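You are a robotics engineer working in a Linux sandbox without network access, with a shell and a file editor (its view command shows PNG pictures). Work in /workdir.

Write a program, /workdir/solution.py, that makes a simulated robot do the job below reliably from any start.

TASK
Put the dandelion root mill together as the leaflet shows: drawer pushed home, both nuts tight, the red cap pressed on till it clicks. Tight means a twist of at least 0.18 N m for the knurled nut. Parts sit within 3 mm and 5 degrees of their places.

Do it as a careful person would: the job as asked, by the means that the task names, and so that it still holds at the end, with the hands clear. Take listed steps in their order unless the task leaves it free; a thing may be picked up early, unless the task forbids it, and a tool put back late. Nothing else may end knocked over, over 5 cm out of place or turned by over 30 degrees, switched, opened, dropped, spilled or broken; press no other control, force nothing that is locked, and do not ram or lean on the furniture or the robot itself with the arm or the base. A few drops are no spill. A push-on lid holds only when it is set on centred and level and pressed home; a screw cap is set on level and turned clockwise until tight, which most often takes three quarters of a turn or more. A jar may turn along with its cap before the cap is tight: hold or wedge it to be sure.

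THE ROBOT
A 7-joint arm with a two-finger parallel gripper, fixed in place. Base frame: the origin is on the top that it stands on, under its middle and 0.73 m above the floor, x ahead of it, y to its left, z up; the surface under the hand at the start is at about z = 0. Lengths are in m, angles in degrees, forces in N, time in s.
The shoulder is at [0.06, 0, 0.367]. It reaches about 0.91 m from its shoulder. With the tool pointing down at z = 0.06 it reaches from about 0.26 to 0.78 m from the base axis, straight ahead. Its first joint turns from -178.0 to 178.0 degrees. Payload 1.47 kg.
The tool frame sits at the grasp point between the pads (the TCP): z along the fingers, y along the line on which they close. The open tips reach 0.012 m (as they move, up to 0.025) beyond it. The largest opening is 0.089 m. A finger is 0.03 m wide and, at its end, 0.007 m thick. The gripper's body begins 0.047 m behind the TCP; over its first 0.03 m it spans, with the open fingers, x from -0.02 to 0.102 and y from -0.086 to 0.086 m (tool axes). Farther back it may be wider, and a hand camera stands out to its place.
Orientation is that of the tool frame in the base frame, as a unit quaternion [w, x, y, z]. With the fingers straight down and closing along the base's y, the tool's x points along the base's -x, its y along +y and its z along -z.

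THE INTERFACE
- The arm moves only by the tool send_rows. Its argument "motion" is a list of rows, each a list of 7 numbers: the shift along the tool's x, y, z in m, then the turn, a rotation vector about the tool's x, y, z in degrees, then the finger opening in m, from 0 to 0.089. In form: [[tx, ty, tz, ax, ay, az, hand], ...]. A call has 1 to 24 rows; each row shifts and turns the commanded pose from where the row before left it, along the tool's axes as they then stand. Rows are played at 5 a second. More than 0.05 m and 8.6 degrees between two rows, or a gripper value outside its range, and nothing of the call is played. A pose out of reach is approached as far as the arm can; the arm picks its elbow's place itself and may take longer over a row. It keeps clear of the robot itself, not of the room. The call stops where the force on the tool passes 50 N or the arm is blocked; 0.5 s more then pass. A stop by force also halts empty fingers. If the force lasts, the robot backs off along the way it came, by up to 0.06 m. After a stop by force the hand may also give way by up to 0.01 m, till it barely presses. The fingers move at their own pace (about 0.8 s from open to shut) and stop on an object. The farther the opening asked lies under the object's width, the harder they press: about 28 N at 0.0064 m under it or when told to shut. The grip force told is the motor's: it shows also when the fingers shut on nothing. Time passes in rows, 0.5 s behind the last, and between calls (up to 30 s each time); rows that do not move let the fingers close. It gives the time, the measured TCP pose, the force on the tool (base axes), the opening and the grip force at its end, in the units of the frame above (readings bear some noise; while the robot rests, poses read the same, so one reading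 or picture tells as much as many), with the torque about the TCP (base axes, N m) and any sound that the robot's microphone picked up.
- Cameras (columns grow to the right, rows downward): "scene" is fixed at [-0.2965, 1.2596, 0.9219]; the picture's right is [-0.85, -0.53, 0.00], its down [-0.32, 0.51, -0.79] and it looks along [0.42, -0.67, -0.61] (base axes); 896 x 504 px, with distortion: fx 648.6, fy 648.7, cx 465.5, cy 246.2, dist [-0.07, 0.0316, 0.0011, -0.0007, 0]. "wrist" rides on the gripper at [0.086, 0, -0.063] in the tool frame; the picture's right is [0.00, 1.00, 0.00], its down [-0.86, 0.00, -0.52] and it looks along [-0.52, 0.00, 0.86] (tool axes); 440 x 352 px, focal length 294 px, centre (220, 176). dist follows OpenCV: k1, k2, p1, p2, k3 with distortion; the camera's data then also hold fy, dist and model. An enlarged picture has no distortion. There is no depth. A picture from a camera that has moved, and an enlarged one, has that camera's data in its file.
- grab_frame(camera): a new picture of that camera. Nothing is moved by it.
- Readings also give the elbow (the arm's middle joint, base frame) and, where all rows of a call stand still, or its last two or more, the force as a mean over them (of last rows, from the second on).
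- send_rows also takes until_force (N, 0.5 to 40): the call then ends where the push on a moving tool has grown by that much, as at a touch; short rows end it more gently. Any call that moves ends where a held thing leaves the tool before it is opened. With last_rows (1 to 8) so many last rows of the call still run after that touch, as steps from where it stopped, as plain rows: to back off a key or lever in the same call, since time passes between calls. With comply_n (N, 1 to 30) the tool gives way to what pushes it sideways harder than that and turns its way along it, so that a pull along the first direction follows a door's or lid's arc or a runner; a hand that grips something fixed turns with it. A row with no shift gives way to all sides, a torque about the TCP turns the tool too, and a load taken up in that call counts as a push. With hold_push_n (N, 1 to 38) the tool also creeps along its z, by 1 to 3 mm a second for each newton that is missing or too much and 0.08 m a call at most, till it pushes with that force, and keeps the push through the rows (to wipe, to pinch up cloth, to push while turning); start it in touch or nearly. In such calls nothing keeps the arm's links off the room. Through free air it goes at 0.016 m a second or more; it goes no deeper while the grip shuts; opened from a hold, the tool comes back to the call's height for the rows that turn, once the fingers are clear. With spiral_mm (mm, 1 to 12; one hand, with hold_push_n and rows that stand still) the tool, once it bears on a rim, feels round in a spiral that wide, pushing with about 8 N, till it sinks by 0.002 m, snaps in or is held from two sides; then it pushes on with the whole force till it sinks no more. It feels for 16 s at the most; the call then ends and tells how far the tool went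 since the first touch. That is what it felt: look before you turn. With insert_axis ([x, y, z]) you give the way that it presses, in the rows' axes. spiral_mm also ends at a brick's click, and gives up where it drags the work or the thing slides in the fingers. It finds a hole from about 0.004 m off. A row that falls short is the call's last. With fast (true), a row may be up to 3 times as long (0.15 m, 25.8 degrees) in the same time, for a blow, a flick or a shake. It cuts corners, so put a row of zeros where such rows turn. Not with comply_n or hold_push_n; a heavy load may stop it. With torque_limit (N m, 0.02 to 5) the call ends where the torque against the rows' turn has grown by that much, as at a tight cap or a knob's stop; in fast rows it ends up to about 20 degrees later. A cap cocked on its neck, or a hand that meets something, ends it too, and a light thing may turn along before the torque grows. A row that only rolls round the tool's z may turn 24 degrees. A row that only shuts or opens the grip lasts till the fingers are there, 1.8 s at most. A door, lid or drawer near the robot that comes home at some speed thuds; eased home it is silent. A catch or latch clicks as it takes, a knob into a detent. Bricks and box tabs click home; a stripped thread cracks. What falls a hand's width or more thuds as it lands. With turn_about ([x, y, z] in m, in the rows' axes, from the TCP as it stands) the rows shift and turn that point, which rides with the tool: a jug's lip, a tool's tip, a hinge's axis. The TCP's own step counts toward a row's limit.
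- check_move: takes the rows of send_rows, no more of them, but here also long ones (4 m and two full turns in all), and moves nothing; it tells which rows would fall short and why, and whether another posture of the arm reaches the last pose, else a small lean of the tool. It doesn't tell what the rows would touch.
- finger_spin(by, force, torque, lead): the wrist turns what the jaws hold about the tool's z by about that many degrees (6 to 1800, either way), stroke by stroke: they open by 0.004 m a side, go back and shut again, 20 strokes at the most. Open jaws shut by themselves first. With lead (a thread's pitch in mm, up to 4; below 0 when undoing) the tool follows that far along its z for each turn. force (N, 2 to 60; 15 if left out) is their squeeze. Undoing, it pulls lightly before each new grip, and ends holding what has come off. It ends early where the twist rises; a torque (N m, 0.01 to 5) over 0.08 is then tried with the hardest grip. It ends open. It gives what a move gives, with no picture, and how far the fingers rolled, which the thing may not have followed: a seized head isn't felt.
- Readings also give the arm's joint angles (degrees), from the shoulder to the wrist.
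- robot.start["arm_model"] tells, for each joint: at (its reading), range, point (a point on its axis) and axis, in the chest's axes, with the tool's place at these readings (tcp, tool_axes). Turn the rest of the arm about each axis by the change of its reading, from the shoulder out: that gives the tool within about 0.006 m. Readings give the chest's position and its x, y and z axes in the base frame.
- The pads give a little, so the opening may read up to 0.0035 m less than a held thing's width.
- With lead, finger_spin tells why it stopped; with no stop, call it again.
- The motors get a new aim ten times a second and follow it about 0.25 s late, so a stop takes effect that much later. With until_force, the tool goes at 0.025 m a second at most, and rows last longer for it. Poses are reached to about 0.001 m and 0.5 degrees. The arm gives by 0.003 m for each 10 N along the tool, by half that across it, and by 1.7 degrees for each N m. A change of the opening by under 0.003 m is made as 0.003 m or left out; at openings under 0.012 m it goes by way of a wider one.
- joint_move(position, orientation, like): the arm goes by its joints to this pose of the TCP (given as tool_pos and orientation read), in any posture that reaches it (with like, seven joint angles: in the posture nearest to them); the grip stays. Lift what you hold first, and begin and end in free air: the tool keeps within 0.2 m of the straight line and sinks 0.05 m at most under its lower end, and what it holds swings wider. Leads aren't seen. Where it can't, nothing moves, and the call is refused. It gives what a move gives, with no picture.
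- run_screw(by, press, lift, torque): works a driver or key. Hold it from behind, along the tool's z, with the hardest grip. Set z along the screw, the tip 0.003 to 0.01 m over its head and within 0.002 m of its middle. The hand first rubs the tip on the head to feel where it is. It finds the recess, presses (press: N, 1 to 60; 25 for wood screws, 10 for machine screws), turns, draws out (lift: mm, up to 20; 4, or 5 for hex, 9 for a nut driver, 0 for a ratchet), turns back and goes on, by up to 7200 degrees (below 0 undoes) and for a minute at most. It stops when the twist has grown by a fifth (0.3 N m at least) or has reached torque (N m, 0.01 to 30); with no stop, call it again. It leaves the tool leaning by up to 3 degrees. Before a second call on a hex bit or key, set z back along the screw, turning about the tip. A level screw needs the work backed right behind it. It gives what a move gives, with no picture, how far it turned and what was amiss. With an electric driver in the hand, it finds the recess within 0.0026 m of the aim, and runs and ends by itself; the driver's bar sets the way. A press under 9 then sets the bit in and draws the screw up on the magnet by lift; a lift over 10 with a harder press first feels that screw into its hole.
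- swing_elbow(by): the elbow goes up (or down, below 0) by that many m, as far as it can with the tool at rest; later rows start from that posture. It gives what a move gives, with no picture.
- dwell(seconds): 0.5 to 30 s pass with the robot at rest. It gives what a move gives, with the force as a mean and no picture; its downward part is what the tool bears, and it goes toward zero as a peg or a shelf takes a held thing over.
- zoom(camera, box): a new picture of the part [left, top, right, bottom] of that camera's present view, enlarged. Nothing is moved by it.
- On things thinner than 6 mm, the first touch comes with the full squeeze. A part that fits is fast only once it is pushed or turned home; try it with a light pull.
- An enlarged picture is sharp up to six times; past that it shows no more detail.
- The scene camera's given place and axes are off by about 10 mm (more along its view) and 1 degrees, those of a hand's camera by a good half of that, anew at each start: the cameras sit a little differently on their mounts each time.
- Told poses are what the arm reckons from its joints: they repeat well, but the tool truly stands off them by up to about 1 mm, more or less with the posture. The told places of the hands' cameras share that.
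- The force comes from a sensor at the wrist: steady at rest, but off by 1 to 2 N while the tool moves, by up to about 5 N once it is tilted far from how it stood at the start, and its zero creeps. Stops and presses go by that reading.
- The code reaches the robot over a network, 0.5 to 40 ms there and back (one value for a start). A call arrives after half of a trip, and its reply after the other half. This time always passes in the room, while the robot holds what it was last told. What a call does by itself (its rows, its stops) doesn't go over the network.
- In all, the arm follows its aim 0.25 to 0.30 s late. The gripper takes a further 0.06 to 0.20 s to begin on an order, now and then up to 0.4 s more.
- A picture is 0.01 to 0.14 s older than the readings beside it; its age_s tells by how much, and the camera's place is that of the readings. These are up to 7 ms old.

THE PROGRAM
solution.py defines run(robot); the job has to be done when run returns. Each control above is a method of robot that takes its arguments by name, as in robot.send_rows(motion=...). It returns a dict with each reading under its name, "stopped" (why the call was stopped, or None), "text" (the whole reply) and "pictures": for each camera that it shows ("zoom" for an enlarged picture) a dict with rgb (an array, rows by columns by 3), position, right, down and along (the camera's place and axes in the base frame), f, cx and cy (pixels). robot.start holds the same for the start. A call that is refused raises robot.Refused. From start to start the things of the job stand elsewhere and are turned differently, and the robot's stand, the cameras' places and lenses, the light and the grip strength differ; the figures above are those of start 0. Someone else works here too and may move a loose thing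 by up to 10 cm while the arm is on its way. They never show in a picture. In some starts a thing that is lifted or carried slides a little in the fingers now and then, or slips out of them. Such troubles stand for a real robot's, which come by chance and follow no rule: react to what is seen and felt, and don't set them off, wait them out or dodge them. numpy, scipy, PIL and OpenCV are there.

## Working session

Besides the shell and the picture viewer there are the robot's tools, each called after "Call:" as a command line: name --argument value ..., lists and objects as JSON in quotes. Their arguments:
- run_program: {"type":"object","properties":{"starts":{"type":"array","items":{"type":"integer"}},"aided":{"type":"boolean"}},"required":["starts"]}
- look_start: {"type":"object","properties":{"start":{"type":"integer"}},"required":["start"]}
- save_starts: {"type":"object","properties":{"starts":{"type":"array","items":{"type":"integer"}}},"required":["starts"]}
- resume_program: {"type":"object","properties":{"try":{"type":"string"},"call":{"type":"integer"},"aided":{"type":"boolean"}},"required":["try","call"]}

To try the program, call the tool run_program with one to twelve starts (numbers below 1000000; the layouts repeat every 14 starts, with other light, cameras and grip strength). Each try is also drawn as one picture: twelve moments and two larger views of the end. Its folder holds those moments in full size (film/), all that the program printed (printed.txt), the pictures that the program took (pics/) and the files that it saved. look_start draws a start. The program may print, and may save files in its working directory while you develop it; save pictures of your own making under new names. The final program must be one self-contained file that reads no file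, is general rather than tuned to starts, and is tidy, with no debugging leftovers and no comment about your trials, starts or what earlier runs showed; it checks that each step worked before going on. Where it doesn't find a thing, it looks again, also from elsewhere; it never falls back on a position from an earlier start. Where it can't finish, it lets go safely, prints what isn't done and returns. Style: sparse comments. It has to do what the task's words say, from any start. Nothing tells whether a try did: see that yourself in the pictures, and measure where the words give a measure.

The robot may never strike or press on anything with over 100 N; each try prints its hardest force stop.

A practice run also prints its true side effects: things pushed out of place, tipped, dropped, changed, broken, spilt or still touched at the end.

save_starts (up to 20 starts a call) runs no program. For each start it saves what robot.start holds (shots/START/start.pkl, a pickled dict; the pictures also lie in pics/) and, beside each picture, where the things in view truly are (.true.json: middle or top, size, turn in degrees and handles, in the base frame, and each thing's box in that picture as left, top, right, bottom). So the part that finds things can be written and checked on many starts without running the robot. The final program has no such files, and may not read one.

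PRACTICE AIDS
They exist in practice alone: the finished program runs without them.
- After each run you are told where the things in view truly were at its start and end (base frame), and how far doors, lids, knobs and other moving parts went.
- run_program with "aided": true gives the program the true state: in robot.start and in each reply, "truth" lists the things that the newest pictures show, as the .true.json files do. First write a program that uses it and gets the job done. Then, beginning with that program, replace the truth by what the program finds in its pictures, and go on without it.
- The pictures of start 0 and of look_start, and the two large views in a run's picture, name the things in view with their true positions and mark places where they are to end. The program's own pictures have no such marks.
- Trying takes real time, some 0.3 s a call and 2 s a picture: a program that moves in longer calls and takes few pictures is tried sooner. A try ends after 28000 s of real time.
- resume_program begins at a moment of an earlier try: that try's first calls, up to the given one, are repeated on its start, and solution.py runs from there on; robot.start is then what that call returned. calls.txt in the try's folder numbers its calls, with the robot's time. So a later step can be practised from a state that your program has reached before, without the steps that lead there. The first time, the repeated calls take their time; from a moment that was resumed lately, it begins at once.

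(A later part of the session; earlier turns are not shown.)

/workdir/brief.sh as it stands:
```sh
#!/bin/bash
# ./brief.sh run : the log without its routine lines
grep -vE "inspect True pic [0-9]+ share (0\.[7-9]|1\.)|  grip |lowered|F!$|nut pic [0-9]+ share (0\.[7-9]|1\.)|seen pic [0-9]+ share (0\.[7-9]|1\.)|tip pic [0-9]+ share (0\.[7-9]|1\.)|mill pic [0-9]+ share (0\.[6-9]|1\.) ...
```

```bash
cd /workdir && ./brief.sh 014_start16; echo; ./brief.sh 014_start18
```

```text
0 == finding the mill (t=0 real=0)
17 mill [370.9 371.1 0.1] 0.2 mount [3. -4.9 3.1] [-0.1 0 0.1]
17 == finding the parts (t=46 real=68)
17 find
48 found
48 == the drawer in its slot (t=68 real=148)
52 inspect True pic 52 share 0.52 [0.9 -0.7 0] [0 0 -0.1]
56 grip [19.9 1.4 58.] gap 10.8 q [-2.6 53.2]
62 mill pic 62 share 0.00 [0 0 0] yaw -0.0 lean 0.0
68 == the drawer pushed home (t=138 real=207)
76 send_r14 until=14.9 m=[0.5 -91.9 48.6] F=[-1. -14.1 4.6] Tz=0.03 g=0.0 
77 dwell m=[0.5 -91.8 48.6] F=[-1. -14. 4.7] Tz=0.02 g=0.0 
79 == the ring burr (t=163 real=230)
79 shift ring burr
83 inspect True pic 83 share 0.29 [-0.6 -0.1 0.3] [0 0 0]
87 grip [-5.8 0 29.8] gap 40.0 q [2.1 1.8]
88 put_aside
99 inspect True pic 99 share 0.29 [0.1 0.1 0.3] [0 0 0]
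103 grip [0 0 34.2] gap 40.0 q [-7.1 23.3]
113 send_r1 hold_=9,spira=4 m=[0.5 0.2 107.9] F=[-4.6 8.5 6.7] Tz=-0.21 g=40.0 went: [0.0004, -0.0016, -0.0005]
114 dwell m=[0.5 0.1 108.] F=[-3.9 10.1 5.6] Tz=-0.2 g=40.0 
115 send_r1 m=[0.5 0.2 108.] F=[-3.5 8.7 2.8] Tz=-0.15 g=40.0 
118 == the spindle (t=234 real=310)
119 TROUBLE the arm didn't get where it was sent (out of reach)
119 recover
120 == the spindle (t=237 real=312)
124 inspect True pic 124 share 0.32 [-0.6 -0.1 -0.7] [0 0 -0.1]
128 grip [-1.1 0 103.7] gap 10.0 q [1.9 30.2]
141 == the hopper (t=270 real=347)
146 inspect True pic 146 share 0.52 [1.1 1. 0.2] [0 0 0]
150 grip [-1.5 0 56.1] gap 59.6 q [18.1 11.6]
165 == the bridge (t=316 real=395)
169 inspect True pic 169 share 0.25 [-0.6 0.4 0] [0 0 0]
173 grip [0.5 0 27.5] gap 22.0 q [4.4 3.3]
187 == the left nut (t=355 real=446)
191 inspect True pic 191 share 0.46 [0.9 -1.8 0.2] [0 0 0]
195 grip [-0.1 0 29.9] gap 25.2 q [4.1 7.8]
199 hold True pic 199 share 0.98 [-1. 0.8 29.4] turn [1. -0.8 0.1] gap 25.2 q [20.1 11.8]
207 == the left nut run down (t=434 real=518)
215 == the right nut (t=526 real=613)
219 inspect True pic 219 share 0.33 [-0.3 0 -0.2] [0 0 0]
223 grip [-0.9 0 29.6] gap 26.0 q [3.4 2.7]
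236 == both nuts tight (t=603 real=676)
238 finger by=900.0 m=[46.4 0.7 164.8] F=[-0.7 -0.3 0.5] Tz=0.03 g=38.4 fingers rolled: 571.0 | strokes: 6 | TIGHT
245 finger by=900.0 m=[-48.8 0.8 161.5] F=[-0.7 -0.1 0.6] Tz=0.03 g=38.0 fingers rolled: 195.0 | strokes: 4 | TIGHT
252 finger by=900.0 m=[45.9 0.4 161.6] F=[-0.3 -0.2 0] Tz=0.03 g=38.4 fingers rolled: 443.0 | strokes: 8 | TIGHT
255 == the collar (t=813 real=888)
259 inspect True pic 259 share 0.37 [-0.8 1. 0.3] [0 0 0]
263 grip [-0.3 0 28.9] gap 20.0 q [-2. 37.2]
279 == the crank (t=848 real=923)
283 inspect True pic 283 share 0.33 [-0.4 1.3 -0.7] [0 0 -1.6]
287 grip [0.4 0 26.1] gap 22.0 q [-4.1 87.6]
290 elbow send_rows [-0.9 15.7 53.3 121.2 -16.3 50.2 -118.1]
300 send_r1 torqu=0.6 m=[-1.1 1.4 190.8] F=[-0.1 -0.2 -0.7] Tz=0.04 g=22.0 
303 seen pic 303 share 0.67 [2.7 0.4 163.2] yaw 0.5 lean 2.0
303 == the cap (t=889 real=973)
304 elbow send_rows [20.1 1.8 63.6 161.6 -5.3 17.9 -1.5]
306 elbow send_rows [20.1 1.8 63.5 161.7 -5.2 17.8 -1.7]
307 inspect False pic 307 nofit [0 0 0] [0 0 0]
307 find
308 elbow send_rows [20.1 1.8 63.4 161.7 -5.3 17.8 -1.6]
309 elbow send_rows [32.4 -26.2 45.9 131.9 19.9 68.5 -22.6]
316 found ('cap', '[-282. -61.4 -0.2] yaw 3.7 lean 0.0')
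320 inspect True pic 320 share 0.26 [-0.6 0.5 -0.4] [0 0 0]
324 grip [-0.1 0 28.4] gap 18.0 q [0.9 72.5]
337 == the cap pressed on (t=935 real=1014)
342 send_r1 m=[1.4 0.4 221.8] F=[-1.7 -1.2 4.3] Tz=0.04 g=0.0 
343 send_r1 m=[1.6 0.7 221.6] F=[-3.6 -3.6 10.1] Tz=0.05 g=0.0 
344 send_r1 m=[1.7 0.7 221.5] F=[-4.3 -3.5 12.9] Tz=0.04 g=0.0 
345 send_r1 m=[1.4 0.5 220.5] F=[-4.5 -3.9 14.6] Tz=0.05 g=0.0 heard: snap
346 == the crank in line with the bridge (t=946 real=1028)
350 end t 949.5 real 1031

0 == finding the mill (t=0 real=0)
18 mill [419.1 372.1 0.5] 0.1 mount [1.4 -1.8 -0.8] [-0.2 0.4 0]
18 == finding the parts (t=43 real=69)
18 find
51 found
51 == the drawer in its slot (t=68 real=154)
55 inspect True pic 55 share 0.52 [0.4 0.3 -0.2] [0 0 0.2]
59 grip [-20.4 -1.4 58.3] gap 10.7 q [-4.8 49.2]
70 == the drawer pushed home (t=134 real=210)
80 send_r21 until=37.8 m=[0.9 -93.4 47.4] F=[-3.1 -28.4 9.] Tz=0.05 g=0.0 
81 dwell m=[0.9 -93.4 47.4] F=[-3.2 -28.4 9.2] Tz=0.06 g=0.0 
83 == the ring burr (t=161 real=239)
87 inspect True pic 87 share 0.33 [1.2 -1.7 1.] [0 0 0.5]
91 grip [0.2 0 34.1] gap 40.0 q [-8.6 -5.8]
93 send_r16 m=[190.5 -205.6 94.3] F=[0 0.3 0] Tz=0.0 g=32.0 stopped in row 4: the held thing left the tool; the commanded pose is now the measured one
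93 TROUBLE the arm didn't get where it was sent (stopped in row 4: the held thing left the tool; the commanded pose is now the measured one)
93 recover
94 == the ring burr (t=179 real=253)
94 find
101 found ('ring burr', '[214.5 -255.9 0.1] yaw 39.2 lean 0.0')
105 inspect True pic 105 share 0.35 [0.7 0 0.4] [0 0 0.4]
109 grip [0 0 34.4] gap 40.0 q [-7.6 -4.4]
122 == the spindle (t=213 real=293)
126 inspect True pic 126 share 0.32 [-0.3 -0.6 -0.7] [0 0 0.2]
130 grip [-0.4 0 103.1] gap 10.0 q [7. -41.4]
144 == the hopper (t=248 real=328)
148 inspect True pic 148 share 0.49 [1.6 0.9 0.6] [0 0 0]
152 grip [-0.5 0 56.] gap 58.7 q [9.1 12.6]
167 == the bridge (t=293 real=381)
171 inspect True pic 171 share 0.36 [-0.2 -0.1 0.4] [0 0 0.1]
175 grip [0.2 0 27.] gap 22.0 q [-2.2 -6.7]
189 == the left nut (t=332 real=429)
193 inspect True pic 193 share 0.42 [1.7 0.5 0.5] [0 0 0]
197 grip [-0.5 0 30.2] gap 26.0 q [-1.3 -0.6]
199 send_r12 m=[12.7 -108.2 116.5] F=[-0.1 0.2 -0.5] Tz=0.01 g=15.2 stopped in row 4: the held thing left the tool; the commanded pose is now the measured one
199 TROUBLE the arm didn't get where it was sent (stopped in row 4: the held thing left the tool; the commanded pose is now the measured one)
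199 recover
200 == the left nut (t=349 real=443)
200 find
207 found ('nut', '[18.9 -139.2 0.1] yaw -0.9 lean 0.0')
211 inspect True pic 211 share 0.33 [-0.2 0.4 -0.1] [0 0 0]
215 grip [-0.3 0 29.6] gap 26.0 q [-1.4 1.3]
227 == the left nut run down (t=427 real=511)
235 == the right nut (t=528 real=601)
235 shift nut
239 inspect True pic 239 share 0.40 [2.9 -0.5 0.3] [0 0 0]
243 grip [-4.8 0 29.6] gap 25.5 q [8.4 -4.3]
244 put_aside
255 inspect True pic 255 share 0.19 [0.4 0.3 0.7] [0 0 0]
259 grip [0.4 0 29.2] gap 25.5 q [9.9 8.1]
273 == both nuts tight (t=622 real=683)
275 finger by=900.0 m=[48.3 -1.4 167.] F=[-0.2 0.5 -0.5] Tz=-0.01 g=38.5 fingers rolled: 424.0 | strokes: 5 | stopped: it turns too hard, or the strokes slip, at about 0.23 N m
276 finger by=900.0 m=[47.3 -0.6 167.1] F=[-0.2 0.6 -0.6] Tz=-0.01 g=38.5 fingers rolled: 27.0 | strokes: 2 | TIGHT
283 finger by=900.0 m=[-45.6 -0.7 165.6] F=[0 0.3 -0.5] Tz=-0.01 g=38.7 fingers rolled: 533.0 | strokes: 10 | TIGHT
291 finger by=900.0 m=[46.8 -0.3 166.4] F=[0 0.4 -0.7] Tz=-0.01 g=38.5 fingers rolled: 1.0 | strokes: 2 | TIGHT
294 == the collar (t=842 real=925)
298 inspect True pic 298 share 0.32 [0.4 0.8 0.3] [0 0 0]
302 grip [0.2 0 28.8] gap 19.5 q [4.2 -25.]
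314 send_r1 hold_=9,spira=4 m=[0.3 -0.7 174.2] F=[0.1 -1.7 7.9] Tz=-0.01 g=19.2 went: [-0.0009, 0.0007, -0.0019]
315 dwell m=[0.3 -0.6 174.2] F=[0.2 -1.4 7.9] Tz=0.01 g=19.2 
316 send_r1 m=[0.3 -0.6 174.2] F=[3. 0.7 1.7] Tz=-0.01 g=19.2 
321 == the crank (t=893 real=1006)
322 TROUBLE the arm didn't get where it was sent (out of reach)
322 recover
324 elbow send_rows [86.9 3.2 -53.6 112.4 2.9 66.1 87.8]
325 == the crank (t=904 real=1011)
329 inspect True pic 329 share 0.35 [1.1 1.5 1.6] [0 0 0.4]
333 grip [0.3 0 27.1] gap 22.0 q [-0.6 88.9]
337 hold True pic 337 share 0.68 [0.4 -1. 27.7] turn [-0.2 -0.4 -0.2] gap 22.0 q [11.8 49.2]
339 tip pic 339 share 0.00 [0.3 0 65.9] yaw -36.1 lean 0.0
345 send_r18 torqu=0.6 m=[-0.4 -0.5 191.3] F=[0.2 -0.1 -0.3] Tz=-0.01 g=22.0 
348 seen pic 348 share 0.68 [1.4 0.4 165.4] yaw 0.0 lean 0.3
348 == the cap (t=940 real=1061)
352 inspect True pic 352 share 0.36 [1. -0.6 -0.6] [0 0 0]
356 grip [-0.4 0 28.5] gap 18.0 q [4.1 1.9]
370 == the cap pressed on (t=969 real=1090)
376 send_r1 m=[1.3 0.3 221.5] F=[-3.1 -2.6 8.5] Tz=-0.01 g=0.0 
377 send_r1 m=[1.2 0.4 221.5] F=[-3.6 -3.1 11.7] Tz=-0.02 g=0.0 
378 send_r1 m=[1.1 0.4 221.3] F=[-4.3 -4. 16.2] Tz=-0.02 g=0.0 
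379 send_r1 m=[0.6 0.3 220.3] F=[-4.8 -4.1 17.8] Tz=-0.02 g=0.0 heard: snap
380 == the crank in line with the bridge (t=981 real=1105)
384 end t 985.0 real 1108
```

```bash
cd /workdir && wc -l src/*.py && cat src/g_mill.py
```

```text
  257 src/a_geom.py
  151 src/b_models.py
  305 src/c_vision.py
  148 src/d_arm.py
  222 src/e_bench.py
  174 src/f_hands.py
  346 src/g_mill.py
 1603 total


# ---------------------------------------------------------------- the job

SPINDLE_SEAT, NUT_SEAT, TIGHT, TRIES = 66.0, 136.0, 0.28, 6


class Assembly(Handling):
    """The leaflet's steps. Seats are poses in the mill's frame."""

    def __init__(self, robot):
        super().__init__(robot)
        self.drawer, self.holder, self.hopper, self.bridge = Thing(DRAWER), Thing(HOLDER), Thing(HOPPER), Thing(BRIDGE)
        self.crank, self.burr, self.nuts = Thing(CRANK), Thing(BURR), [Thing(NUT), Thing(NUT)]
        self.collar, self.cap, self.spindle = Thing(COLLAR), Thing(CAP), Thing(SPINDLE)
        self.loose = [self.drawer, self.holder, self.hopper, self.bridge, self.crank, self.burr, *self.nuts, self.collar, self.cap]
        self.things += self.loose + [self.spindle]
        self.spindle.base, self.holder.rider = self.holder, self.spindle
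        self.nut_tools, self.tip, self.clicks_before_cap = {}, at(z=SPINDLE_SEAT), 0
        self.todo = [
            ("finding the mill", self.locate_mill),
            ("finding the parts", self.survey),
            ("the drawer in its slot", self.slide_drawer_in),
            ("the drawer pushed home", self.push_drawer_home),
            ("the ring burr", lambda: self.stack(self.burr, at(z=SOCKET), 8)),
            ("the spindle", lambda: self.stack(self.spindle, at(z=SPINDLE_SEAT), 29)),
            ("the hopper", lambda: self.stack(self.hopper, at(z=DECK), 100, 5)),
            ("the bridge", lambda: self.stack(self.bridge, at(z=128), 59)),
            ("the left nut", lambda: self.start_nut(self.nuts[0], -STUD_X)),
            ("the left nut run down", lambda: self.run_down(self.nuts[0])),
            ("the right nut", lambda: self.start_nut(self.nuts[1], STUD_X)),
            ("both nuts tight", self.tighten_nuts),
            ("the collar", self.fit_collar),
            ("the crank", self.fit_crank),
            ("the cap", lambda: self.stack(self.cap, at(z=179.5), 7.5)),
            ("the cap pressed on", self.press_cap),
            ("the crank in line with the bridge", self.aim_crank)]

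    def survey(self):
        self.find([thing for thing in self.loose if not thing.fitted and (thing.kind is not HOLDER or thing.rider)])

    def seatings(self, thing, hold, width, seat, rise):
        """The seat's turns that the hand can serve with this hold, the handiest first."""
        def effort(pose):
            tool = self.mill.pose @ pose @ inverse(hold)
            room = min(self.room(raised(tool, up), width + 9, [thing]) for up in (0, rise / 2, rise))
            reached = all(self.arm.chain.solve(raised(tool, up)) is not None for up in (0, rise))
            return abs(self.arm.chain.roll(tool)) + 6 * max(0, 12 - room) if reached and room > 0.5 else np.inf

        poses = [seat @ at(yaw=yaw) for yaw in range(0, 360, thing.kind.period or 15)]
        rated = sorted(((effort(pose), k) for k, pose in enumerate(poses)))
        return [poses[k] for cost, k in rated if cost < np.inf]

    def fetch(self, thing, seat, rise):
        """Takes a thing up with the fingers straight down; gives the seat as turned to suit that grip."""
        def suits(hold, grip):
            return not thing.kind.period or self.seatings(thing, hold, grip.width, seat, rise)

        for _ in range(3):
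            if self.held is thing:
                break
            if self.take(thing, lambda: self.best_grasp(thing, thing.kind.grips, (0,), suits)):
                self.lift()
            else:
                self.shift(thing)
        seats = self.held is thing and self.seatings(thing, self.hold, self.width, seat, rise)
        if not seats:
            raise Trouble(f"there is no grip on the {thing.kind.name} that reaches its seat")
        return seats[0]

    def line_up(self, thing, seat, rise):
        """Brings a thing over its seat; gives the seat's pose as the camera shows it from there."""
        seat = self.fetch(thing, seat, rise)
        self.travel(self.mill.pose @ raised(seat, rise) @ inverse(self.hold))
        if not self.check_hold():
            raise Trouble(f"the {thing.kind.name} couldn't be made out in the fingers")
        mill = self.measure_mill()
        pose = mill @ seat
        if thing in (self.collar, self.crank, self.cap):
            tip = self.measure_tip(mill)
            pose = at(*tip[:2, 3], pose[2, 3], yaw_of(pose) + wrap(yaw_of(tip) - yaw_of(pose), 90) * (thing is self.crank))
        if self.room(pose @ inverse(self.hold), self.width + 9, [thing]) < 0:
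            raise Trouble(f"the {thing.kind.name} has slid in the fingers")
        return pose

    def measure_mill(self):
        """The mill's pose as the camera shows it from here, which takes out the arm's own errors."""
        others = self.surroundings([self.mill])
        mill, share = fit(IRONWORK, self.mill.pose, [self.picture()], 2.5, (3, 3, 1, FIXED, FIXED, 1), others)
        return mill if share > 0.4 else self.mill.pose

    def measure_tip(self, mill):
        """Where the spindle's tip stands and how its square is turned; where it is hidden, as it was last seen."""
        pose, others = mill @ self.tip, self.surroundings([self.spindle])
        view = self.picture(SPINDLE_TIP, pose, 8)
        tip, share = max((fit(SPINDLE_TIP, pose @ at(*off, 0, yaw), [view], 2, (2, 2, FIXED, FIXED, FIXED, 10), others)
                          for yaw in (0, -22, 22, 45) for off in crosswise(1.5)), key=SHARE)
        if share > 0.6:
            self.tip = inverse(mill) @ tip
        return mill @ self.tip

    def height_over(self, seat):
        return (inverse(seat) @ self.arm.pose @ self.hold)[2, 3]

    def ease(self, zero):
        """Gives way to what pushes the hand."""
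        self.arm.dwell()
        push = self.arm.force - zero
        if np.linalg.norm(push) > 2:
            self.arm.move(shifted(self.arm.aim, push * (0.15, 0.15, 0.25)))

    def lower(self, seat, entry, tolerance=3):
        """Lowers the held thing onto its seat, feeling round for the hole wherever it catches on a rim."""
        arm, thing = self.arm, self.held
        arm.move(raised(seat, entry + 4) @ inverse(self.hold), step=4, until_force=5)
        arm.rest()
        zero = arm.force
        for _ in range(4):
            arm.move(raised(arm.aim, -self.height_over(seat) - 1.5), step=1.2, until_force=4)
            if self.height_over(seat) > tolerance:
                self.check_hold()
                if np.linalg.norm((inverse(seat) @ arm.pose @ self.hold)[:2, 3]) > 4:
                    break
            if self.height_over(seat) > tolerance:
                arm.feel_round()
            self.ease(zero)
            if self.height_over(seat) < tolerance and self.holding():
                return
        arm.move(raised(arm.aim, entry + 10 - self.height_over(seat)), step=4, until_force=15)
        raise Trouble(f"the {thing.kind.name} didn't go down on its seat")

    def measure(self, thing, pose, spreads):
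        """A fitted thing's pose in a close picture, or None where it isn't there. Looks from elsewhere before saying so."""
        top = apply(pose, thing.model.middle)
        side = azimuth(self.arm.pose[:3, 0])
        for turn in (None, 60, -60):
            if turn is not None and not self.look_at(top, (200, 260), (0, -15), [side + turn + k for k in (0, -20, 20)]):
                continue
            view, others = self.picture(thing.model, pose, 10), self.surroundings([thing])
            seen, share = max((fit(thing.model, raised(pose, up), [view], 2.5, spreads, others) for up in (0, -2.5, 2.5)),
                              key=SHARE)
            if share > 0.55:
                return seen
        return None

    def confirm(self, thing, pose, tolerance=3.0):
        """Checks in a picture that a thing sits on its seat."""
        seen = self.measure(thing, pose, (1, 1, 2, 0.5, 0.5, 3))
        if seen is None or apart(seen, pose) > tolerance:
            thing.pose, thing.near, thing.fitted = None, pose[:3, 3] * (1, 1, 0), False
            raise Trouble(f"the {thing.kind.name} isn't on its seat")
        thing.pose, thing.fitted = pose, True

    def stack(self, thing, seat, entry, short=0.0):
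        """Sets a thing on a seat that it starts to pass onto at the height `entry` over it."""
        pose = self.line_up(thing, raised(seat, short), entry + 20)
        self.lower(pose, entry)
        self.let_go()
        self.confirm(thing, raised(pose, -short))

    def slide_drawer_in(self):
        """Enters the drawer on a slope, which takes it over low things that lie before the mill."""
        arm, drawer = self.arm, self.drawer
        way = [frame((0, y, 15.2 - 0.123 * (y + 52)), (-7, 0, 0)) for y in (-152, -130, -111)] + [at(0, -88, FOOT + 3)]
        for thing in self.loose[1:]:
            if thing.pose is not None and min(clearance(drawer.model, self.mill.pose @ p, thing.model, thing.pose) for p in way) < 3:
                self.shift(thing)
        mill = self.line_up(drawer, way[0], 40) @ inverse(way[0])
        poses = [mill @ pose @ inverse(self.hold) for pose in way]
        if not (arm.move(poses[0], step=4, until_force=5) and arm.follow(poses[1:], step=2.5, turn=1.5, until_force=6)):
            arm.move(poses[0], step=8)
            raise Trouble("the drawer caught on its way in")
        arm.move(raised(poses[-1], -4), step=1, until_force=3)
        self.let_go()
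        drawer.fitted = True

    def push_drawer_home(self):
        arm, drawer = self.arm, self.drawer
        home = self.mill.pose @ at(0, -50, FOOT)
        inward = home[:3, 1]
        arm.fingers(0)
        for side, reach in ((-90, 15), (0, 7), (180, 7)):
            end = home @ tool_down((0, -27 - reach, 15), side) @ at(z=-tip_depth(0))
            start = shifted(end, -55 * inward)
            if all(arm.chain.solve(pose) is not None and self.room(pose, 0, [drawer]) > 3 for pose in (start, end)):
                break
        self.travel(raised(start, 30))
        if not arm.move(start, step=4, until_force=5):
            raise Trouble("something lies before the drawer")
        zero = arm.force
        arm.move(shifted(end, -6 * inward), step=4, until_force=25)
        for force in (15, 38):
            arm.dwell()
            arm.move(shifted(end, force / 2 * inward), step=1, until_force=float(np.clip(force - (zero - arm.force) @ inward, 2, 40)))
            arm.dwell()
            if (end - arm.pose)[:3, 3] @ inward < 1.8:
                break
        arm.follow([shifted(end, -15 * inward), raised(shifted(end, -35 * inward), 70)], step=12)
        seen = self.measure(drawer, home, (1, 5, 0.3, 0.3, 0.3, 2))
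        if seen is None or apart(seen, home) > 2.5:
            raise Trouble("the drawer isn't home")
        drawer.pose = home

    def start_nut(self, nut, x):
        """Sets a nut on its stud and gives it the first turns."""
        arm = self.arm
        pose = self.line_up(nut, at(x, 0, NUT_SEAT), 35)
        if 180 - lean_of(self.hold) > 2 or abs(self.hold[0, 3]) > 3.5:
            raise Trouble("the nut has slid in the fingers")
        self.lower(pose, STUD_TOP - NUT_SEAT, 10)
        self.held = None
        arm.spin(720, TIGHT)
        nut.pose, nut.fitted, self.nut_tools[nut] = pose, True, arm.pose
        if self.nut_height(nut) is None:
            nut.pose, nut.near, nut.fitted = None, pose[:3, 3] * (1, 1, 0), False
            raise Trouble("the nut isn't on its stud")

    def nut_height(self, nut):
        """How far a nut stands over its seat, or None where it isn't seen on its stud."""
        seat = self.measure_mill() @ inverse(self.mill.pose) @ nut.pose
        view, others = self.picture(nut.model, raised(seat, 3), 10), self.surroundings([nut])
        seen, share = max((fit(nut.model, raised(seat, up), [view], 2, (0.3, 0.3, 5, FIXED, FIXED, FIXED), others)
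                           for up in (0, 2, 4, 6, 8)), key=SHARE)
        return seen[2, 3] - seat[2, 3] if share > 0.5 else None

    def turn_nut(self, nut, by):
        """Goes back to a nut if need be and turns it; tells whether it came tight."""
        arm, tool = self.arm, self.nut_tools[nut]
        if apart(arm.pose, tool) > 1:
            arm.fingers(38)
            self.travel(raised(tool, 25))
            if not arm.move(tool, step=3, until_force=5):
                raise Trouble("the fingers didn't get round the nut")
        tight = arm.spin(by, TIGHT)
        self.nut_tools[nut] = arm.pose
        return tight

    def run_down(self, nut):
        """Leaves the first nut just short of the bridge: tightened alone it would lever the far end up."""
        for _ in range(8):
            height = self.nut_height(nut)
            if height is not None and height < 1.1:
                return
            if self.turn_nut(nut, 180 if height is None else 360 * min(height - 0.6, 2.4)):
                self.turn_nut(nut, -360)
        raise Trouble("the nut doesn't run down its stud")

    def tighten_nuts(self):
        for nut in (self.nuts[1], self.nuts[0], self.nuts[1]):
            if not any(self.turn_nut(nut, 900) for _ in range(5)):
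                raise Trouble("a nut doesn't come tight")
            height = self.nut_height(nut)
            if height is None or height > 2.5:
                self.turn_nut(nut, -360)
                raise Trouble("a nut binds above its seat")
        self.arm.move(raised(self.arm.aim, 60), step=15)

    def turn_crank(self):
        """Turns the held crank about the spindle till it points to the right, along the bridge."""
        pose = self.arm.aim @ self.hold
        turn = wrap(yaw_of(self.mill.pose) - yaw_of(self.arm.pose @ self.hold))
        self.arm.move(pose @ at(yaw=turn) @ inverse(self.hold), turn=2, torque_limit=0.6)

    def fit_collar(self):
        self.stack(self.collar, at(z=148), 39)
        self.measure_tip(self.measure_mill())

    def fit_crank(self):
        pose = self.line_up(self.crank, at(z=164), 43)
        self.lower(pose, 23)
        self.turn_crank()
        self.let_go()
        self.tip, self.clicks_before_cap = at(*self.tip[:3, 3]), self.arm.clicks
        self.confirm(self.crank, at(*pose[:3, 3], yaw_of(self.mill.pose)))

    def press_cap(self):
        """Presses the cap with the shut finger tips, ever harder and always straight down, till it clicks."""
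        arm = self.arm
        tool = tool_down(apply(self.cap.pose, (0, 0, 17)), azimuth(arm.aim[:3, 0])) @ at(z=-tip_depth(0))
        if arm.clicks == self.clicks_before_cap:
            arm.fingers(0)
            self.travel(raised(tool, 15))
            zero = arm.force
            arm.move(raised(tool, -3), step=2, until_force=3)
            for _ in range(12):
                push = arm.force - zero
                if arm.clicks > self.clicks_before_cap or push[2] > 41:
                    break
                arm.move(shifted(arm.aim, 0.15 * push * (1, 1, 0) - 2.5 * UP))
            arm.follow([tool, raised(tool, 50)], step=10)
        if arm.clicks == self.clicks_before_cap:
            raise Trouble("the cap didn't click")

    def aim_crank(self):
        """Checks that the crank still points along the bridge, and turns it back where it doesn't."""
        crank = self.crank
        for _ in range(3):
            self.look_at(crank.middle, (230, 280), (-15, 0))
            view, others = self.picture(crank.model, crank.pose, 25), self.surroundings([crank])
            seen, share = max((fit(crank.model, crank.pose @ at(yaw=yaw), [view], 3, (1, 1, 1, 0.5, 2, 10), others)
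                               for yaw in range(-42, 43, 6)), key=SHARE)
            if share < 0.5:
                raise Trouble("the crank couldn't be made out")
            crank.pose = at(*crank.pose[:3, 3], yaw_of(seen))
            if abs(wrap(yaw_of(seen) - yaw_of(self.mill.pose))) < 2:
                return
            option = self.best_grasp(crank, CRANK.grips, (0,))
            if option is not None:
                self.travel(self.grasp_pose(crank.pose, *option) @ at(z=-45))
                self.close_on(crank, self.grasp_pose(crank.pose, *option), option[0])
                self.turn_crank()
                self.let_go()
        raise Trouble("the crank doesn't stay in line")

    def recover(self):
        """Empties the hand after a step has gone wrong, and notes where a lost thing fell."""
        arm, thing = self.arm, self.held
        arm.rest()
        if thing is not None and not self.holding():
            self.held, thing.pose = None, None
            thing.near = apply(arm.pose @ self.hold, thing.model.middle) * (1, 1, 0)
        elif thing is not None and thing is not self.spindle:
            self.put_aside()
        self.straighten()

    def withdraw(self):
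        self.arm.move(raised(self.arm.aim, max(0.0, 330 - self.arm.aim[2, 3])), step=20)

    def build(self):
        failures = 0
        while self.todo and failures < TRIES:
            try:
                if failures:
                    self.recover()
                self.todo[0][1]()
                del self.todo[0]
                failures = 0
            except (Trouble, self.robot.Refused) as trouble:
                failures += 1
                print(f"{self.todo[0][0]}: {trouble}")
        self.withdraw()
        print("Not done: " + "; ".join(name for name, _ in self.todo) if self.todo else "The mill is put together.")


def run(robot):
    Assembly(robot).build()
```

```bash
cd /workdir && cat src/f_hands.py src/e_bench.py
```

```text
# ---------------------------------------------------------------- taking things up and setting them down

HOVER, SLACK = 80.0, 14.0


class Handling(Bench):
    """Takes things up, keeps track of how they sit in the fingers, and puts them aside."""

    def grasp_pose(self, pose, grip, side, pitch):
        """The tool's pose on a thing; when it is pitched, the fingers' low corner takes the tips' place."""
        side += yaw_of(pose)
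        tips = apply(pose, grip.point) - heading(side) * pitch / 4 + UP * 15 * abs(np.sin(np.radians(pitch)))
        return tool_down(tips, side, pitch) @ at(z=-tip_depth(grip.width))

    def clear_way(self, thing, tool, width):
        """The hand's room on its way in to a pose, where the arm can follow that way."""
        way = [tool @ at(z=-back) for back in (0, HOVER / 2, HOVER)]
        if any(self.arm.chain.solve(pose) is None for pose in way[::2]):
            return -1.0
        return min(self.room(pose, width + SLACK, [thing, thing.base]) for pose in way)

    def best_grasp(self, thing, grips, pitches, suits=lambda hold, grip: True):
        """The handiest free way to grip a thing, as grip, side and pitch."""
        def effort(option):
            roll = self.arm.chain.roll(self.grasp_pose(thing.pose, *option))
            return 4 * abs(option[2]) + 0.2 * abs(wrap(roll - 50 * thing.misses)) + max(0, abs(roll) - 90) + 10 * grips.index(option[0])

        best = (3.0, None)
        for option in sorted(((g, side, pitch) for g in grips for side in g.sides for pitch in pitches), key=effort):
            tool, width = self.grasp_pose(thing.pose, *option), option[0].width
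            room = self.clear_way(thing, tool, width)
            if room > best[0] and clearance(hand(round(width + SLACK)), tool, thing.model, thing.pose) > 0.5:
                if suits(inverse(tool) @ thing.pose, option[0]):
                    best = (room, option)
            if best[0] > 12:
                break
        return best[1]

    def inspect(self, thing):
        """Measures a thing from close by; tells whether it is about where it was thought to be."""
        view = self.picture(thing.model, thing.pose, 16)
        others = self.surroundings([thing, thing.rider])
        found = sightings_of(thing.kind, [Plan(view, thing.middle, thing.model.radius + 40)], self.colour, others)
        if not found or found[0][0] < 0.45:
            return False
        pose = max((fit(thing.model, found[0][1] @ at(*off), [view], 1.5, FLAT, others) for off in crosswise(4)), key=SHARE)[0]
        turned = wrap(yaw_of(pose) - yaw_of(thing.pose), thing.kind.period) if thing.kind.period else 0.0
        thing.pose = at(*pose[:3, 3], yaw_of(thing.pose) + turned)
        return True

    def take(self, thing, choose):
        """Grips a thing in the way that `choose` gives; tells whether it gave one."""
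        arm = self.arm
        for _ in range(6):
            if thing.pose is None:
                self.find([thing.base], thing.near)
            if thing.pose is None:
                raise Trouble(f"the {thing.kind.name} wasn't found")
            option, before = choose(), thing.pose
            if option is None:
                return False
            self.travel(self.grasp_pose(thing.pose, *option) @ at(z=-HOVER))
            arm.fingers(max(option[0].width + SLACK, 60))
            if not self.inspect(thing.base):
                thing.misses += 1
                thing.near, thing.base.pose = thing.middle * (1, 1, 0), None
            elif apart(before, thing.pose) < 8 and abs(wrap(yaw_of(thing.pose) - yaw_of(before))) < 8:
                self.close_on(thing, self.grasp_pose(thing.pose, *option), option[0])
                return True
        raise Trouble(f"the {thing.kind.name} couldn't be made out from close by")

    def close_on(self, thing, tool, grip):
        arm = self.arm
        arm.fingers(grip.width + SLACK)
        above = thing.kind.height - grip.point[2] + 8
        reached = arm.move(tool @ at(z=-max(above, 30)), step=15) and arm.move(tool, step=2.5, until_force=5)
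        if reached or apart(arm.pose, tool) < 2.5:
            arm.fingers(grip.width - 8)
            if -5 < arm.gap - grip.width < 3:
                self.held, self.hold, self.width = thing, inverse(arm.pose) @ thing.pose, grip.width
                self.hold[1, 3] = (inverse(tool) @ thing.pose)[1, 3]
                return thing.leave_base()
            arm.fingers(grip.width + SLACK)
        arm.move(arm.aim @ at(z=-HOVER), step=15)
        thing.misses += 1
        raise Trouble(f"the {thing.kind.name} wasn't gripped")

    def holding(self):
        return self.held is not None and self.arm.gap > max(self.width - 6, 1.5)

    def lift(self):
        """Raises the held thing a little, and draws it out sideways if it lies under the robot's stand."""
        arm, thing = self.arm, self.held
        start = raised(arm.aim, 25 if thing.kind is SPINDLE else 8)
        out = unit((thing.middle - np.clip(thing.middle, (-100, -100, 0), (100, 180, 0))) * (1, 1, 0))
        for way in range(0, 100, 10):
            end = shifted(start, out * way)
            if all(clearance(thing.model, raised(end, up) @ self.hold, STAND, np.eye(4)) > 8 for up in (20, 45, 70)):
                break
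        if not arm.follow([start, end], step=6):
            raise Trouble(f"the {thing.kind.name} didn't come up ({arm.stopped})")

    def check_hold(self):
        """Measures how the held thing sits in the fingers, where it may have slid or turned; tells whether it was made out."""
        thing, tool = self.held, self.arm.pose
        if not self.holding():
            raise Trouble(f"the {thing.kind.name} slipped out of the fingers")
        pose, others = tool @ self.hold, self.surroundings([thing])
        view = self.picture(thing.model, pose, 12)
        pinch = tool @ at(z=tip_depth(self.width) - 6)

        def fitted(guess, slide, turn, reach, spreads):
            moved = pinch @ frame(slide, (0, turn, 0)) @ inverse(pinch)
            return fit(thing.model, moved @ guess, [view], reach, spreads, others, pinch)

        best, share = max((fitted(pose, (x, y, 0), 0, 2, (2, 2, 0.3, 0.3, 0.7, 1))
                           for x, y in crosswise(1.8) + [(-4, 0), (4, 0)]), key=SHARE)
        if share < 0.85:
            slid = [fitted(best, (x, 0, z), turn, 3, (4, 1, 4, 0.5, 8, 0.5))
                    for x, z in ((0, 0), (0, 4), (0, 8), (-5, 3), (5, 3)) for turn in (0, -8, 8)]
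            loose, loose_share = max(slid, key=SHARE)
            if loose_share > share + 0.1:
                best, share = loose, loose_share
        if share > 0.5:
            self.hold = inverse(tool) @ best
        return share > 0.5

    def let_go(self, back=HOVER):
        """Opens the fingers a little and draws them off the thing."""
        arm, thing = self.arm, self.held
        thing.pose = arm.pose @ self.hold
        self.held = None
        arm.fingers(self.width + 9)
        arm.move(arm.aim @ at(z=-back), step=12)

    def free_spots(self, thing):
        """Poses on the bench in front of the mill, away from other things, with the nearest to the thing first."""
        chain, middle = self.arm.chain, thing.model.middle * (1, 1, 0)
        places = apply(self.mill.pose, [(x, y, 0) for x in range(-270, 331, 30) for y in range(-280, 61, 30)])
        places = [p for p in places if 290 < np.linalg.norm(p - chain.hub) < 600]
        keep_off = self.fixtures + self.bodies([thing]) + [(DRAWER_WAY, self.mill.pose)] * (not self.drawer.fitted)
        for margin in (45, 25):
            for place in sorted(places, key=lambda p: np.linalg.norm(p - thing.middle)):
                for yaw in range(0, 360, 30):
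                    pose = at(*place[:2], 0, chain.bearing(place) + yaw) @ frame(-middle)
                    if abs(chain.roll(pose @ inverse(self.hold))) < 100:
                        if min(clearance(thing.model, pose, *other) for other in keep_off) > margin:
                            yield pose
                        break

    def put_aside(self):
        """Sets the held thing down on a free spot within easy reach."""
        arm, thing = self.arm, self.held
        for pose in self.free_spots(thing):
            if self.clear_way(thing, pose @ inverse(self.hold), self.width) > 12:
                break
        else:
            raise Trouble(f"there is no free spot for the {thing.kind.name}")
        self.travel(raised(pose, 30) @ inverse(self.hold))
        self.check_hold()
        if arm.move(raised(pose, 6) @ inverse(self.hold), step=4, until_force=4):
            arm.move(raised(pose, -4) @ inverse(self.hold), step=1, until_force=3)
        self.let_go()
        thing.pose = upright(thing.pose)

    def shift(self, thing):
        """Moves a thing to a free spot, with a leaning hand if it lies far out or close to the stand."""
        grips = thing.kind.spare_grips + thing.kind.grips
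        if not self.take(thing, lambda: self.best_grasp(thing, grips, (0, -15, 15, -25, 25, -35, 35, -45))):
            raise Trouble(f"the {thing.kind.name} can't be reached")
        self.lift()
        self.put_aside()

# ---------------------------------------------------------------- seeing and moving about the bench

class Trouble(Exception):
    """A step went wrong in a way that another try may mend."""


class Thing:
    """One thing on the bench. One that stands in a holder, its `base`, is found by that and goes where it goes."""

    def __init__(self, kind):
        self.kind, self.model = kind, kind.model
        self.place, self.base, self.rider = None, self, None
        self.fitted, self.misses, self.near = False, 0, None

    @property
    def pose(self):
        if self.base is self:
            return self.place
        return None if self.base.pose is None else raised(self.base.pose, 12)

    @pose.setter
    def pose(self, pose):
        self.place = pose

    @property
    def middle(self):
        return apply(self.pose, self.model.middle)

    def leave_base(self):
        if self.base is not self:
            self.place, self.base.rider, self.base.model = self.pose, None, EMPTY_HOLDER
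            self.base = self


class Bench:
    """What is known of the bench, and how the hand looks at it and gets about it."""

    def __init__(self, robot):
        self.robot, self.arm = robot, Arm(robot)
        self.mount = np.eye(4)
        self.sensor = View(robot.start["pictures"]["wrist"], self.mount)
        self.lens = inverse(self.arm.pose) @ self.sensor.told
        self.fixtures = [(STAND, np.eye(4))]
        self.mill = Thing(MILL)
        self.things = [self.mill]
        self.held, self.hold, self.width = None, None, 0.0
        self.colour = None

    def bodies(self, but=()):
        """The models and poses of all things whose place is known."""
        return [(t.model, t.pose) for t in self.things if t.pose is not None and t not in but]

    def surroundings(self, but=()):
        """What may hide something from the camera: the other things, with the held one where it hangs."""
        hanging = [] if self.held is None or self.held in but else [(self.held.model, self.arm.pose @ self.hold)]
        return self.fixtures + self.bodies([*but, self.held]) + hanging

    def picture(self, model=None, pose=None, margin=0.0):
        """A picture from the hand's camera, enlarged about what shows of a model where one is given."""
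        screens = [(finger_screen(round(self.arm.gap)), self.arm.pose)]
        self.sensor.told, self.sensor.screens = self.arm.pose @ self.lens, screens
        points = [] if model is None else apply(pose, model.cloud)[self.sensor.shows(apply(pose, model.cloud))]
        if len(points) < 5:
            return View(self.robot.grab_frame(camera="wrist")["pictures"]["wrist"], self.mount, screens)
        pixels, size = self.sensor.project(points), self.sensor.size
        span = np.ptp(pixels, axis=0) + 2 * margin * self.sensor.f / np.linalg.norm(points.mean(0) - self.sensor.eye)
        half = size / 2 * np.clip((span / size).max(), 1 / 6, 0.99)
        centre = np.clip((pixels.min(0) + pixels.max(0)) / 2, half, size - half)
        window = [float(v) for v in (*(centre - half), *(centre + half))]
        return View(self.robot.zoom(camera="wrist", box=window)["pictures"]["zoom"], self.mount, screens)

    def mosaic(self):
        """The hand camera's whole view at twice the size, joined from four enlarged pictures."""
        w, h = (float(v) for v in self.sensor.size / 2)
        tiles = [[self.robot.zoom(camera="wrist", box=[x, y, x + w, y + h])["pictures"]["zoom"] for x in (0, w)] for y in (0, h)]
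        whole = dict(tiles[0][0], rgb=np.vstack([np.hstack([tile["rgb"] for tile in row]) for row in tiles]))
        return View(whole, self.mount, [(finger_screen(round(self.arm.gap)), self.arm.pose)])

    def room(self, tool, gap, but=(), hold=None):
        """The least distance from the hand, and from what it holds, to anything above the bench."""
        moving = [(hand(round(gap)), tool)]
        if hold is not None:
            moving.append((hold[0].model, tool @ hold[1]))
            but = [*but, hold[0]]
        return min(clearance(*m, *o) for m in moving for o in self.fixtures + self.bodies(but))

    def route(self, stops):
        """A path through the stops, lifted over everything in between, and whether it is free and within reach."""
        arm, gap = self.arm, round(max(self.arm.gap, self.arm.opening))
        hold = None if self.held is None else (self.held, self.hold)
        lowest = hand(gap).cloud if hold is None else np.vstack([hand(gap).cloud, apply(self.hold, self.held.model.cloud)])
        tall = [t.pose[:2, 3] for t in self.things if t.kind is SPINDLE and t.pose is not None and not t.fitted and t is not self.held]
        path, lifts = stops[:1] + [pose for ends in zip(stops, stops[1:]) for pose in arm.arc(*ends)], []
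        for pose in path:
            floor = 150 if hold is None or any(np.linalg.norm(pose[:2, 3] - p) < 190 for p in tall) else 60
            lift = max(0.0, floor - apply(pose, lowest)[:, 2].min())
            while lift < 330 and self.room(raised(pose, lift), gap, hold=hold) < 14:
                lift += 15
            lifts.append(lift)
        heights = [pose[2, 3] + lift for pose, lift in zip(path, lifts)]
        path = [raised(pose, max(heights[max(0, k - 1):k + 2]) - pose[2, 3]) for k, pose in enumerate(path)]
        return path + stops[-1:], max(lifts) < 330 and all(arm.chain.solve(pose) is not None for pose in path[1:])

    def go(self, goal):
        arm = self.arm
        inner = [arm.drawn_in(arm.aim), arm.drawn_in(goal)]
        for by_way_of in ([], inner[1:], inner[:1], inner):
            path, free = self.route([arm.aim, *by_way_of, goal])
            if free:
                break
        if not arm.follow(path):
            raise Trouble(f"the arm didn't get where it was sent ({arm.stopped or 'out of reach'})")

    def straighten(self, limit=25):
        """Brings the elbow back up where it has wandered to one side."""
        arm = self.arm
        if abs(arm.joints[2]) > limit:
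            high = arm.drawn_in(arm.aim)
            arm.follow(self.route([arm.aim, frame(high[:3, 3], arm.aim[:3, :3])])[0] if arm.aim[2, 3] < 300 else [])
            arm.swing(high)

    def travel(self, goal):
        """Goes up, across and down to a pose, and comes to rest there."""
        self.straighten(60)
        self.go(goal)
        self.arm.lift_elbow()
        self.arm.rest()

    def viewpoints(self, point, distances, pitches, sides=range(0, 360, 15)):
        """Free, reachable tool poses with the point in the middle of the picture; the handiest come first."""
        bearing, roll = self.arm.chain.bearing(point), self.arm.chain.roll(self.arm.aim)
        sides = sorted(sides, key=lambda side: abs(wrap(bearing - side) - roll))
        for distance in distances:
            for pitch in pitches:
                for side in sides:
                    tool = tool_down((0, 0, 0), side, pitch)
                    tool = shifted(tool, point - apply(tool @ self.lens, (0, 0, distance)))
                    if self.arm.chain.solve(tool) is not None and self.room(tool, self.arm.opening) > 25:
                        yield tool

    def look_at(self, point, distances, pitches, sides=range(0, 360, 15)):
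        """Takes the camera to face a point; tells whether there was a way to."""
        tool = next(self.viewpoints(np.asarray(point, float), distances, pitches, sides), None)
        if tool is not None:
            self.travel(tool)
        return tool is not None

    def sight_mill(self):
        """The mill and the leaflet as the fixed camera shows them; the arm moves aside if it hides them."""
        for bearing in (None, 0, 70, -70):
            if bearing is not None:
                self.arm.swing(tool_down(self.arm.chain.hub + heading(bearing) * 300 + UP * 420, bearing))
            scene = View(self.robot.grab_frame(camera="scene")["pictures"]["scene"])
            mill, share = find_mill(scene, (350, 0), 650)
            leaflet = find_leaflet(scene, mill[:3, 3]) if share > 0.55 else None
            if leaflet is not None:
                return upright(mill), upright(leaflet)
        raise Trouble("the mill's base and its leaflet weren't found")

    def locate_mill(self):
        """Measures the mill from several sides, and so learns how the hand's camera sits on its mount."""
        self.mill.pose, leaflet = self.sight_mill()
        offset = inverse(self.mill.pose) @ leaflet
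        self.place_leaflet(leaflet)
        self.straighten()
        top, yaws = apply(self.mill.pose, (0, 0, 70)), [yaw_of(self.mill.pose) + k for k in (-3, 0, 3)]
        bearing, way = self.arm.chain.bearing(top), np.sign(self.arm.joints[6])
        looks = [(115, 270, -25), (60, 230, 15), (0, 300, -20), (-50, 230, 15), (-110, 260, -10),
                 (-80, 300, 0), (-20, 260, 0), (30, 300, -10), (90, 260, 0)]
        sightings = []
        for roll, distance, pitch in looks:
            if len(sightings) < 5 and self.look_at(top, (distance, 330, 400), (pitch, 0),
                                                   [bearing - way * roll + k for k in (0, -15, 15)]):
                view = self.picture()
                pose, share = find_mill(view, top, 150, yaws)
                if share > 0.6 and abs(wrap(yaw_of(pose) - yaws[1])) < 8:
                    sightings.append((view, pose))
        if len(sightings) < 3:
            raise Trouble("the mill's base couldn't be measured")
        self.mill.pose, _ = fit_mount(upright(sightings[0][1]), sightings, self.mount)
        self.place_leaflet(upright(self.mill.pose @ offset))

    def place_leaflet(self, pose):
        self.leaflet = pose
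        self.fixtures[1:] = [(BEHIND_LEAFLET, pose), (WALL, pose)]

    def plans(self, spots, distances):
        """Pictures of the bench from above these places."""
        plans = []
        for spot in spots:
            if self.look_at(spot, distances, (-25, -15, 0, 15)):
                view = self.mosaic()
                plans.append(Plan(view, view.eye, 420))
        if self.colour is None and plans:
            self.colour = np.median([np.median(p.view.image[:450], (0, 1)) for p in plans], 0)
        return plans

    def spot(self, things, plans, least):
        """Gives each of these things the best place that the pictures show for it; returns those not found."""
        for thing in things:
            thing.pose = None
        for thing in things:
            found = sightings_of(thing.kind, plans, self.colour, self.fixtures + self.bodies())
            if found and found[0][0] > least:
                thing.pose = found[0][1]
        return [thing for thing in things if thing.pose is None]

    def find(self, things, near=None):
        """Looks for things, first round a place where one is given, then over the bench and beyond."""
        self.arm.fingers(0)
        rounds = [] if near is None else [([near], (330, 380)), ([near + heading(a) * 130 for a in (0, 120, 240)], (330, 380))]
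        for spots in ([(-230, -150), (-230, 90), (30, 40), (30, -190), (290, -120)],
                      [(330, -260), (120, -330), (-130, -300), (-380, -60), (-360, 140), (-80, 170), (260, 20), (440, -80)]):
            rounds.append((apply(self.mill.pose, [(*spot, 0) for spot in spots]), (430, 380, 480)))
        plans = []
        for spots, distances in rounds:
            plans += self.plans(spots, distances)
            things = self.spot(things, plans, 0.52)
            if not things:
                return
        self.spot(things, plans, 0.38)
```

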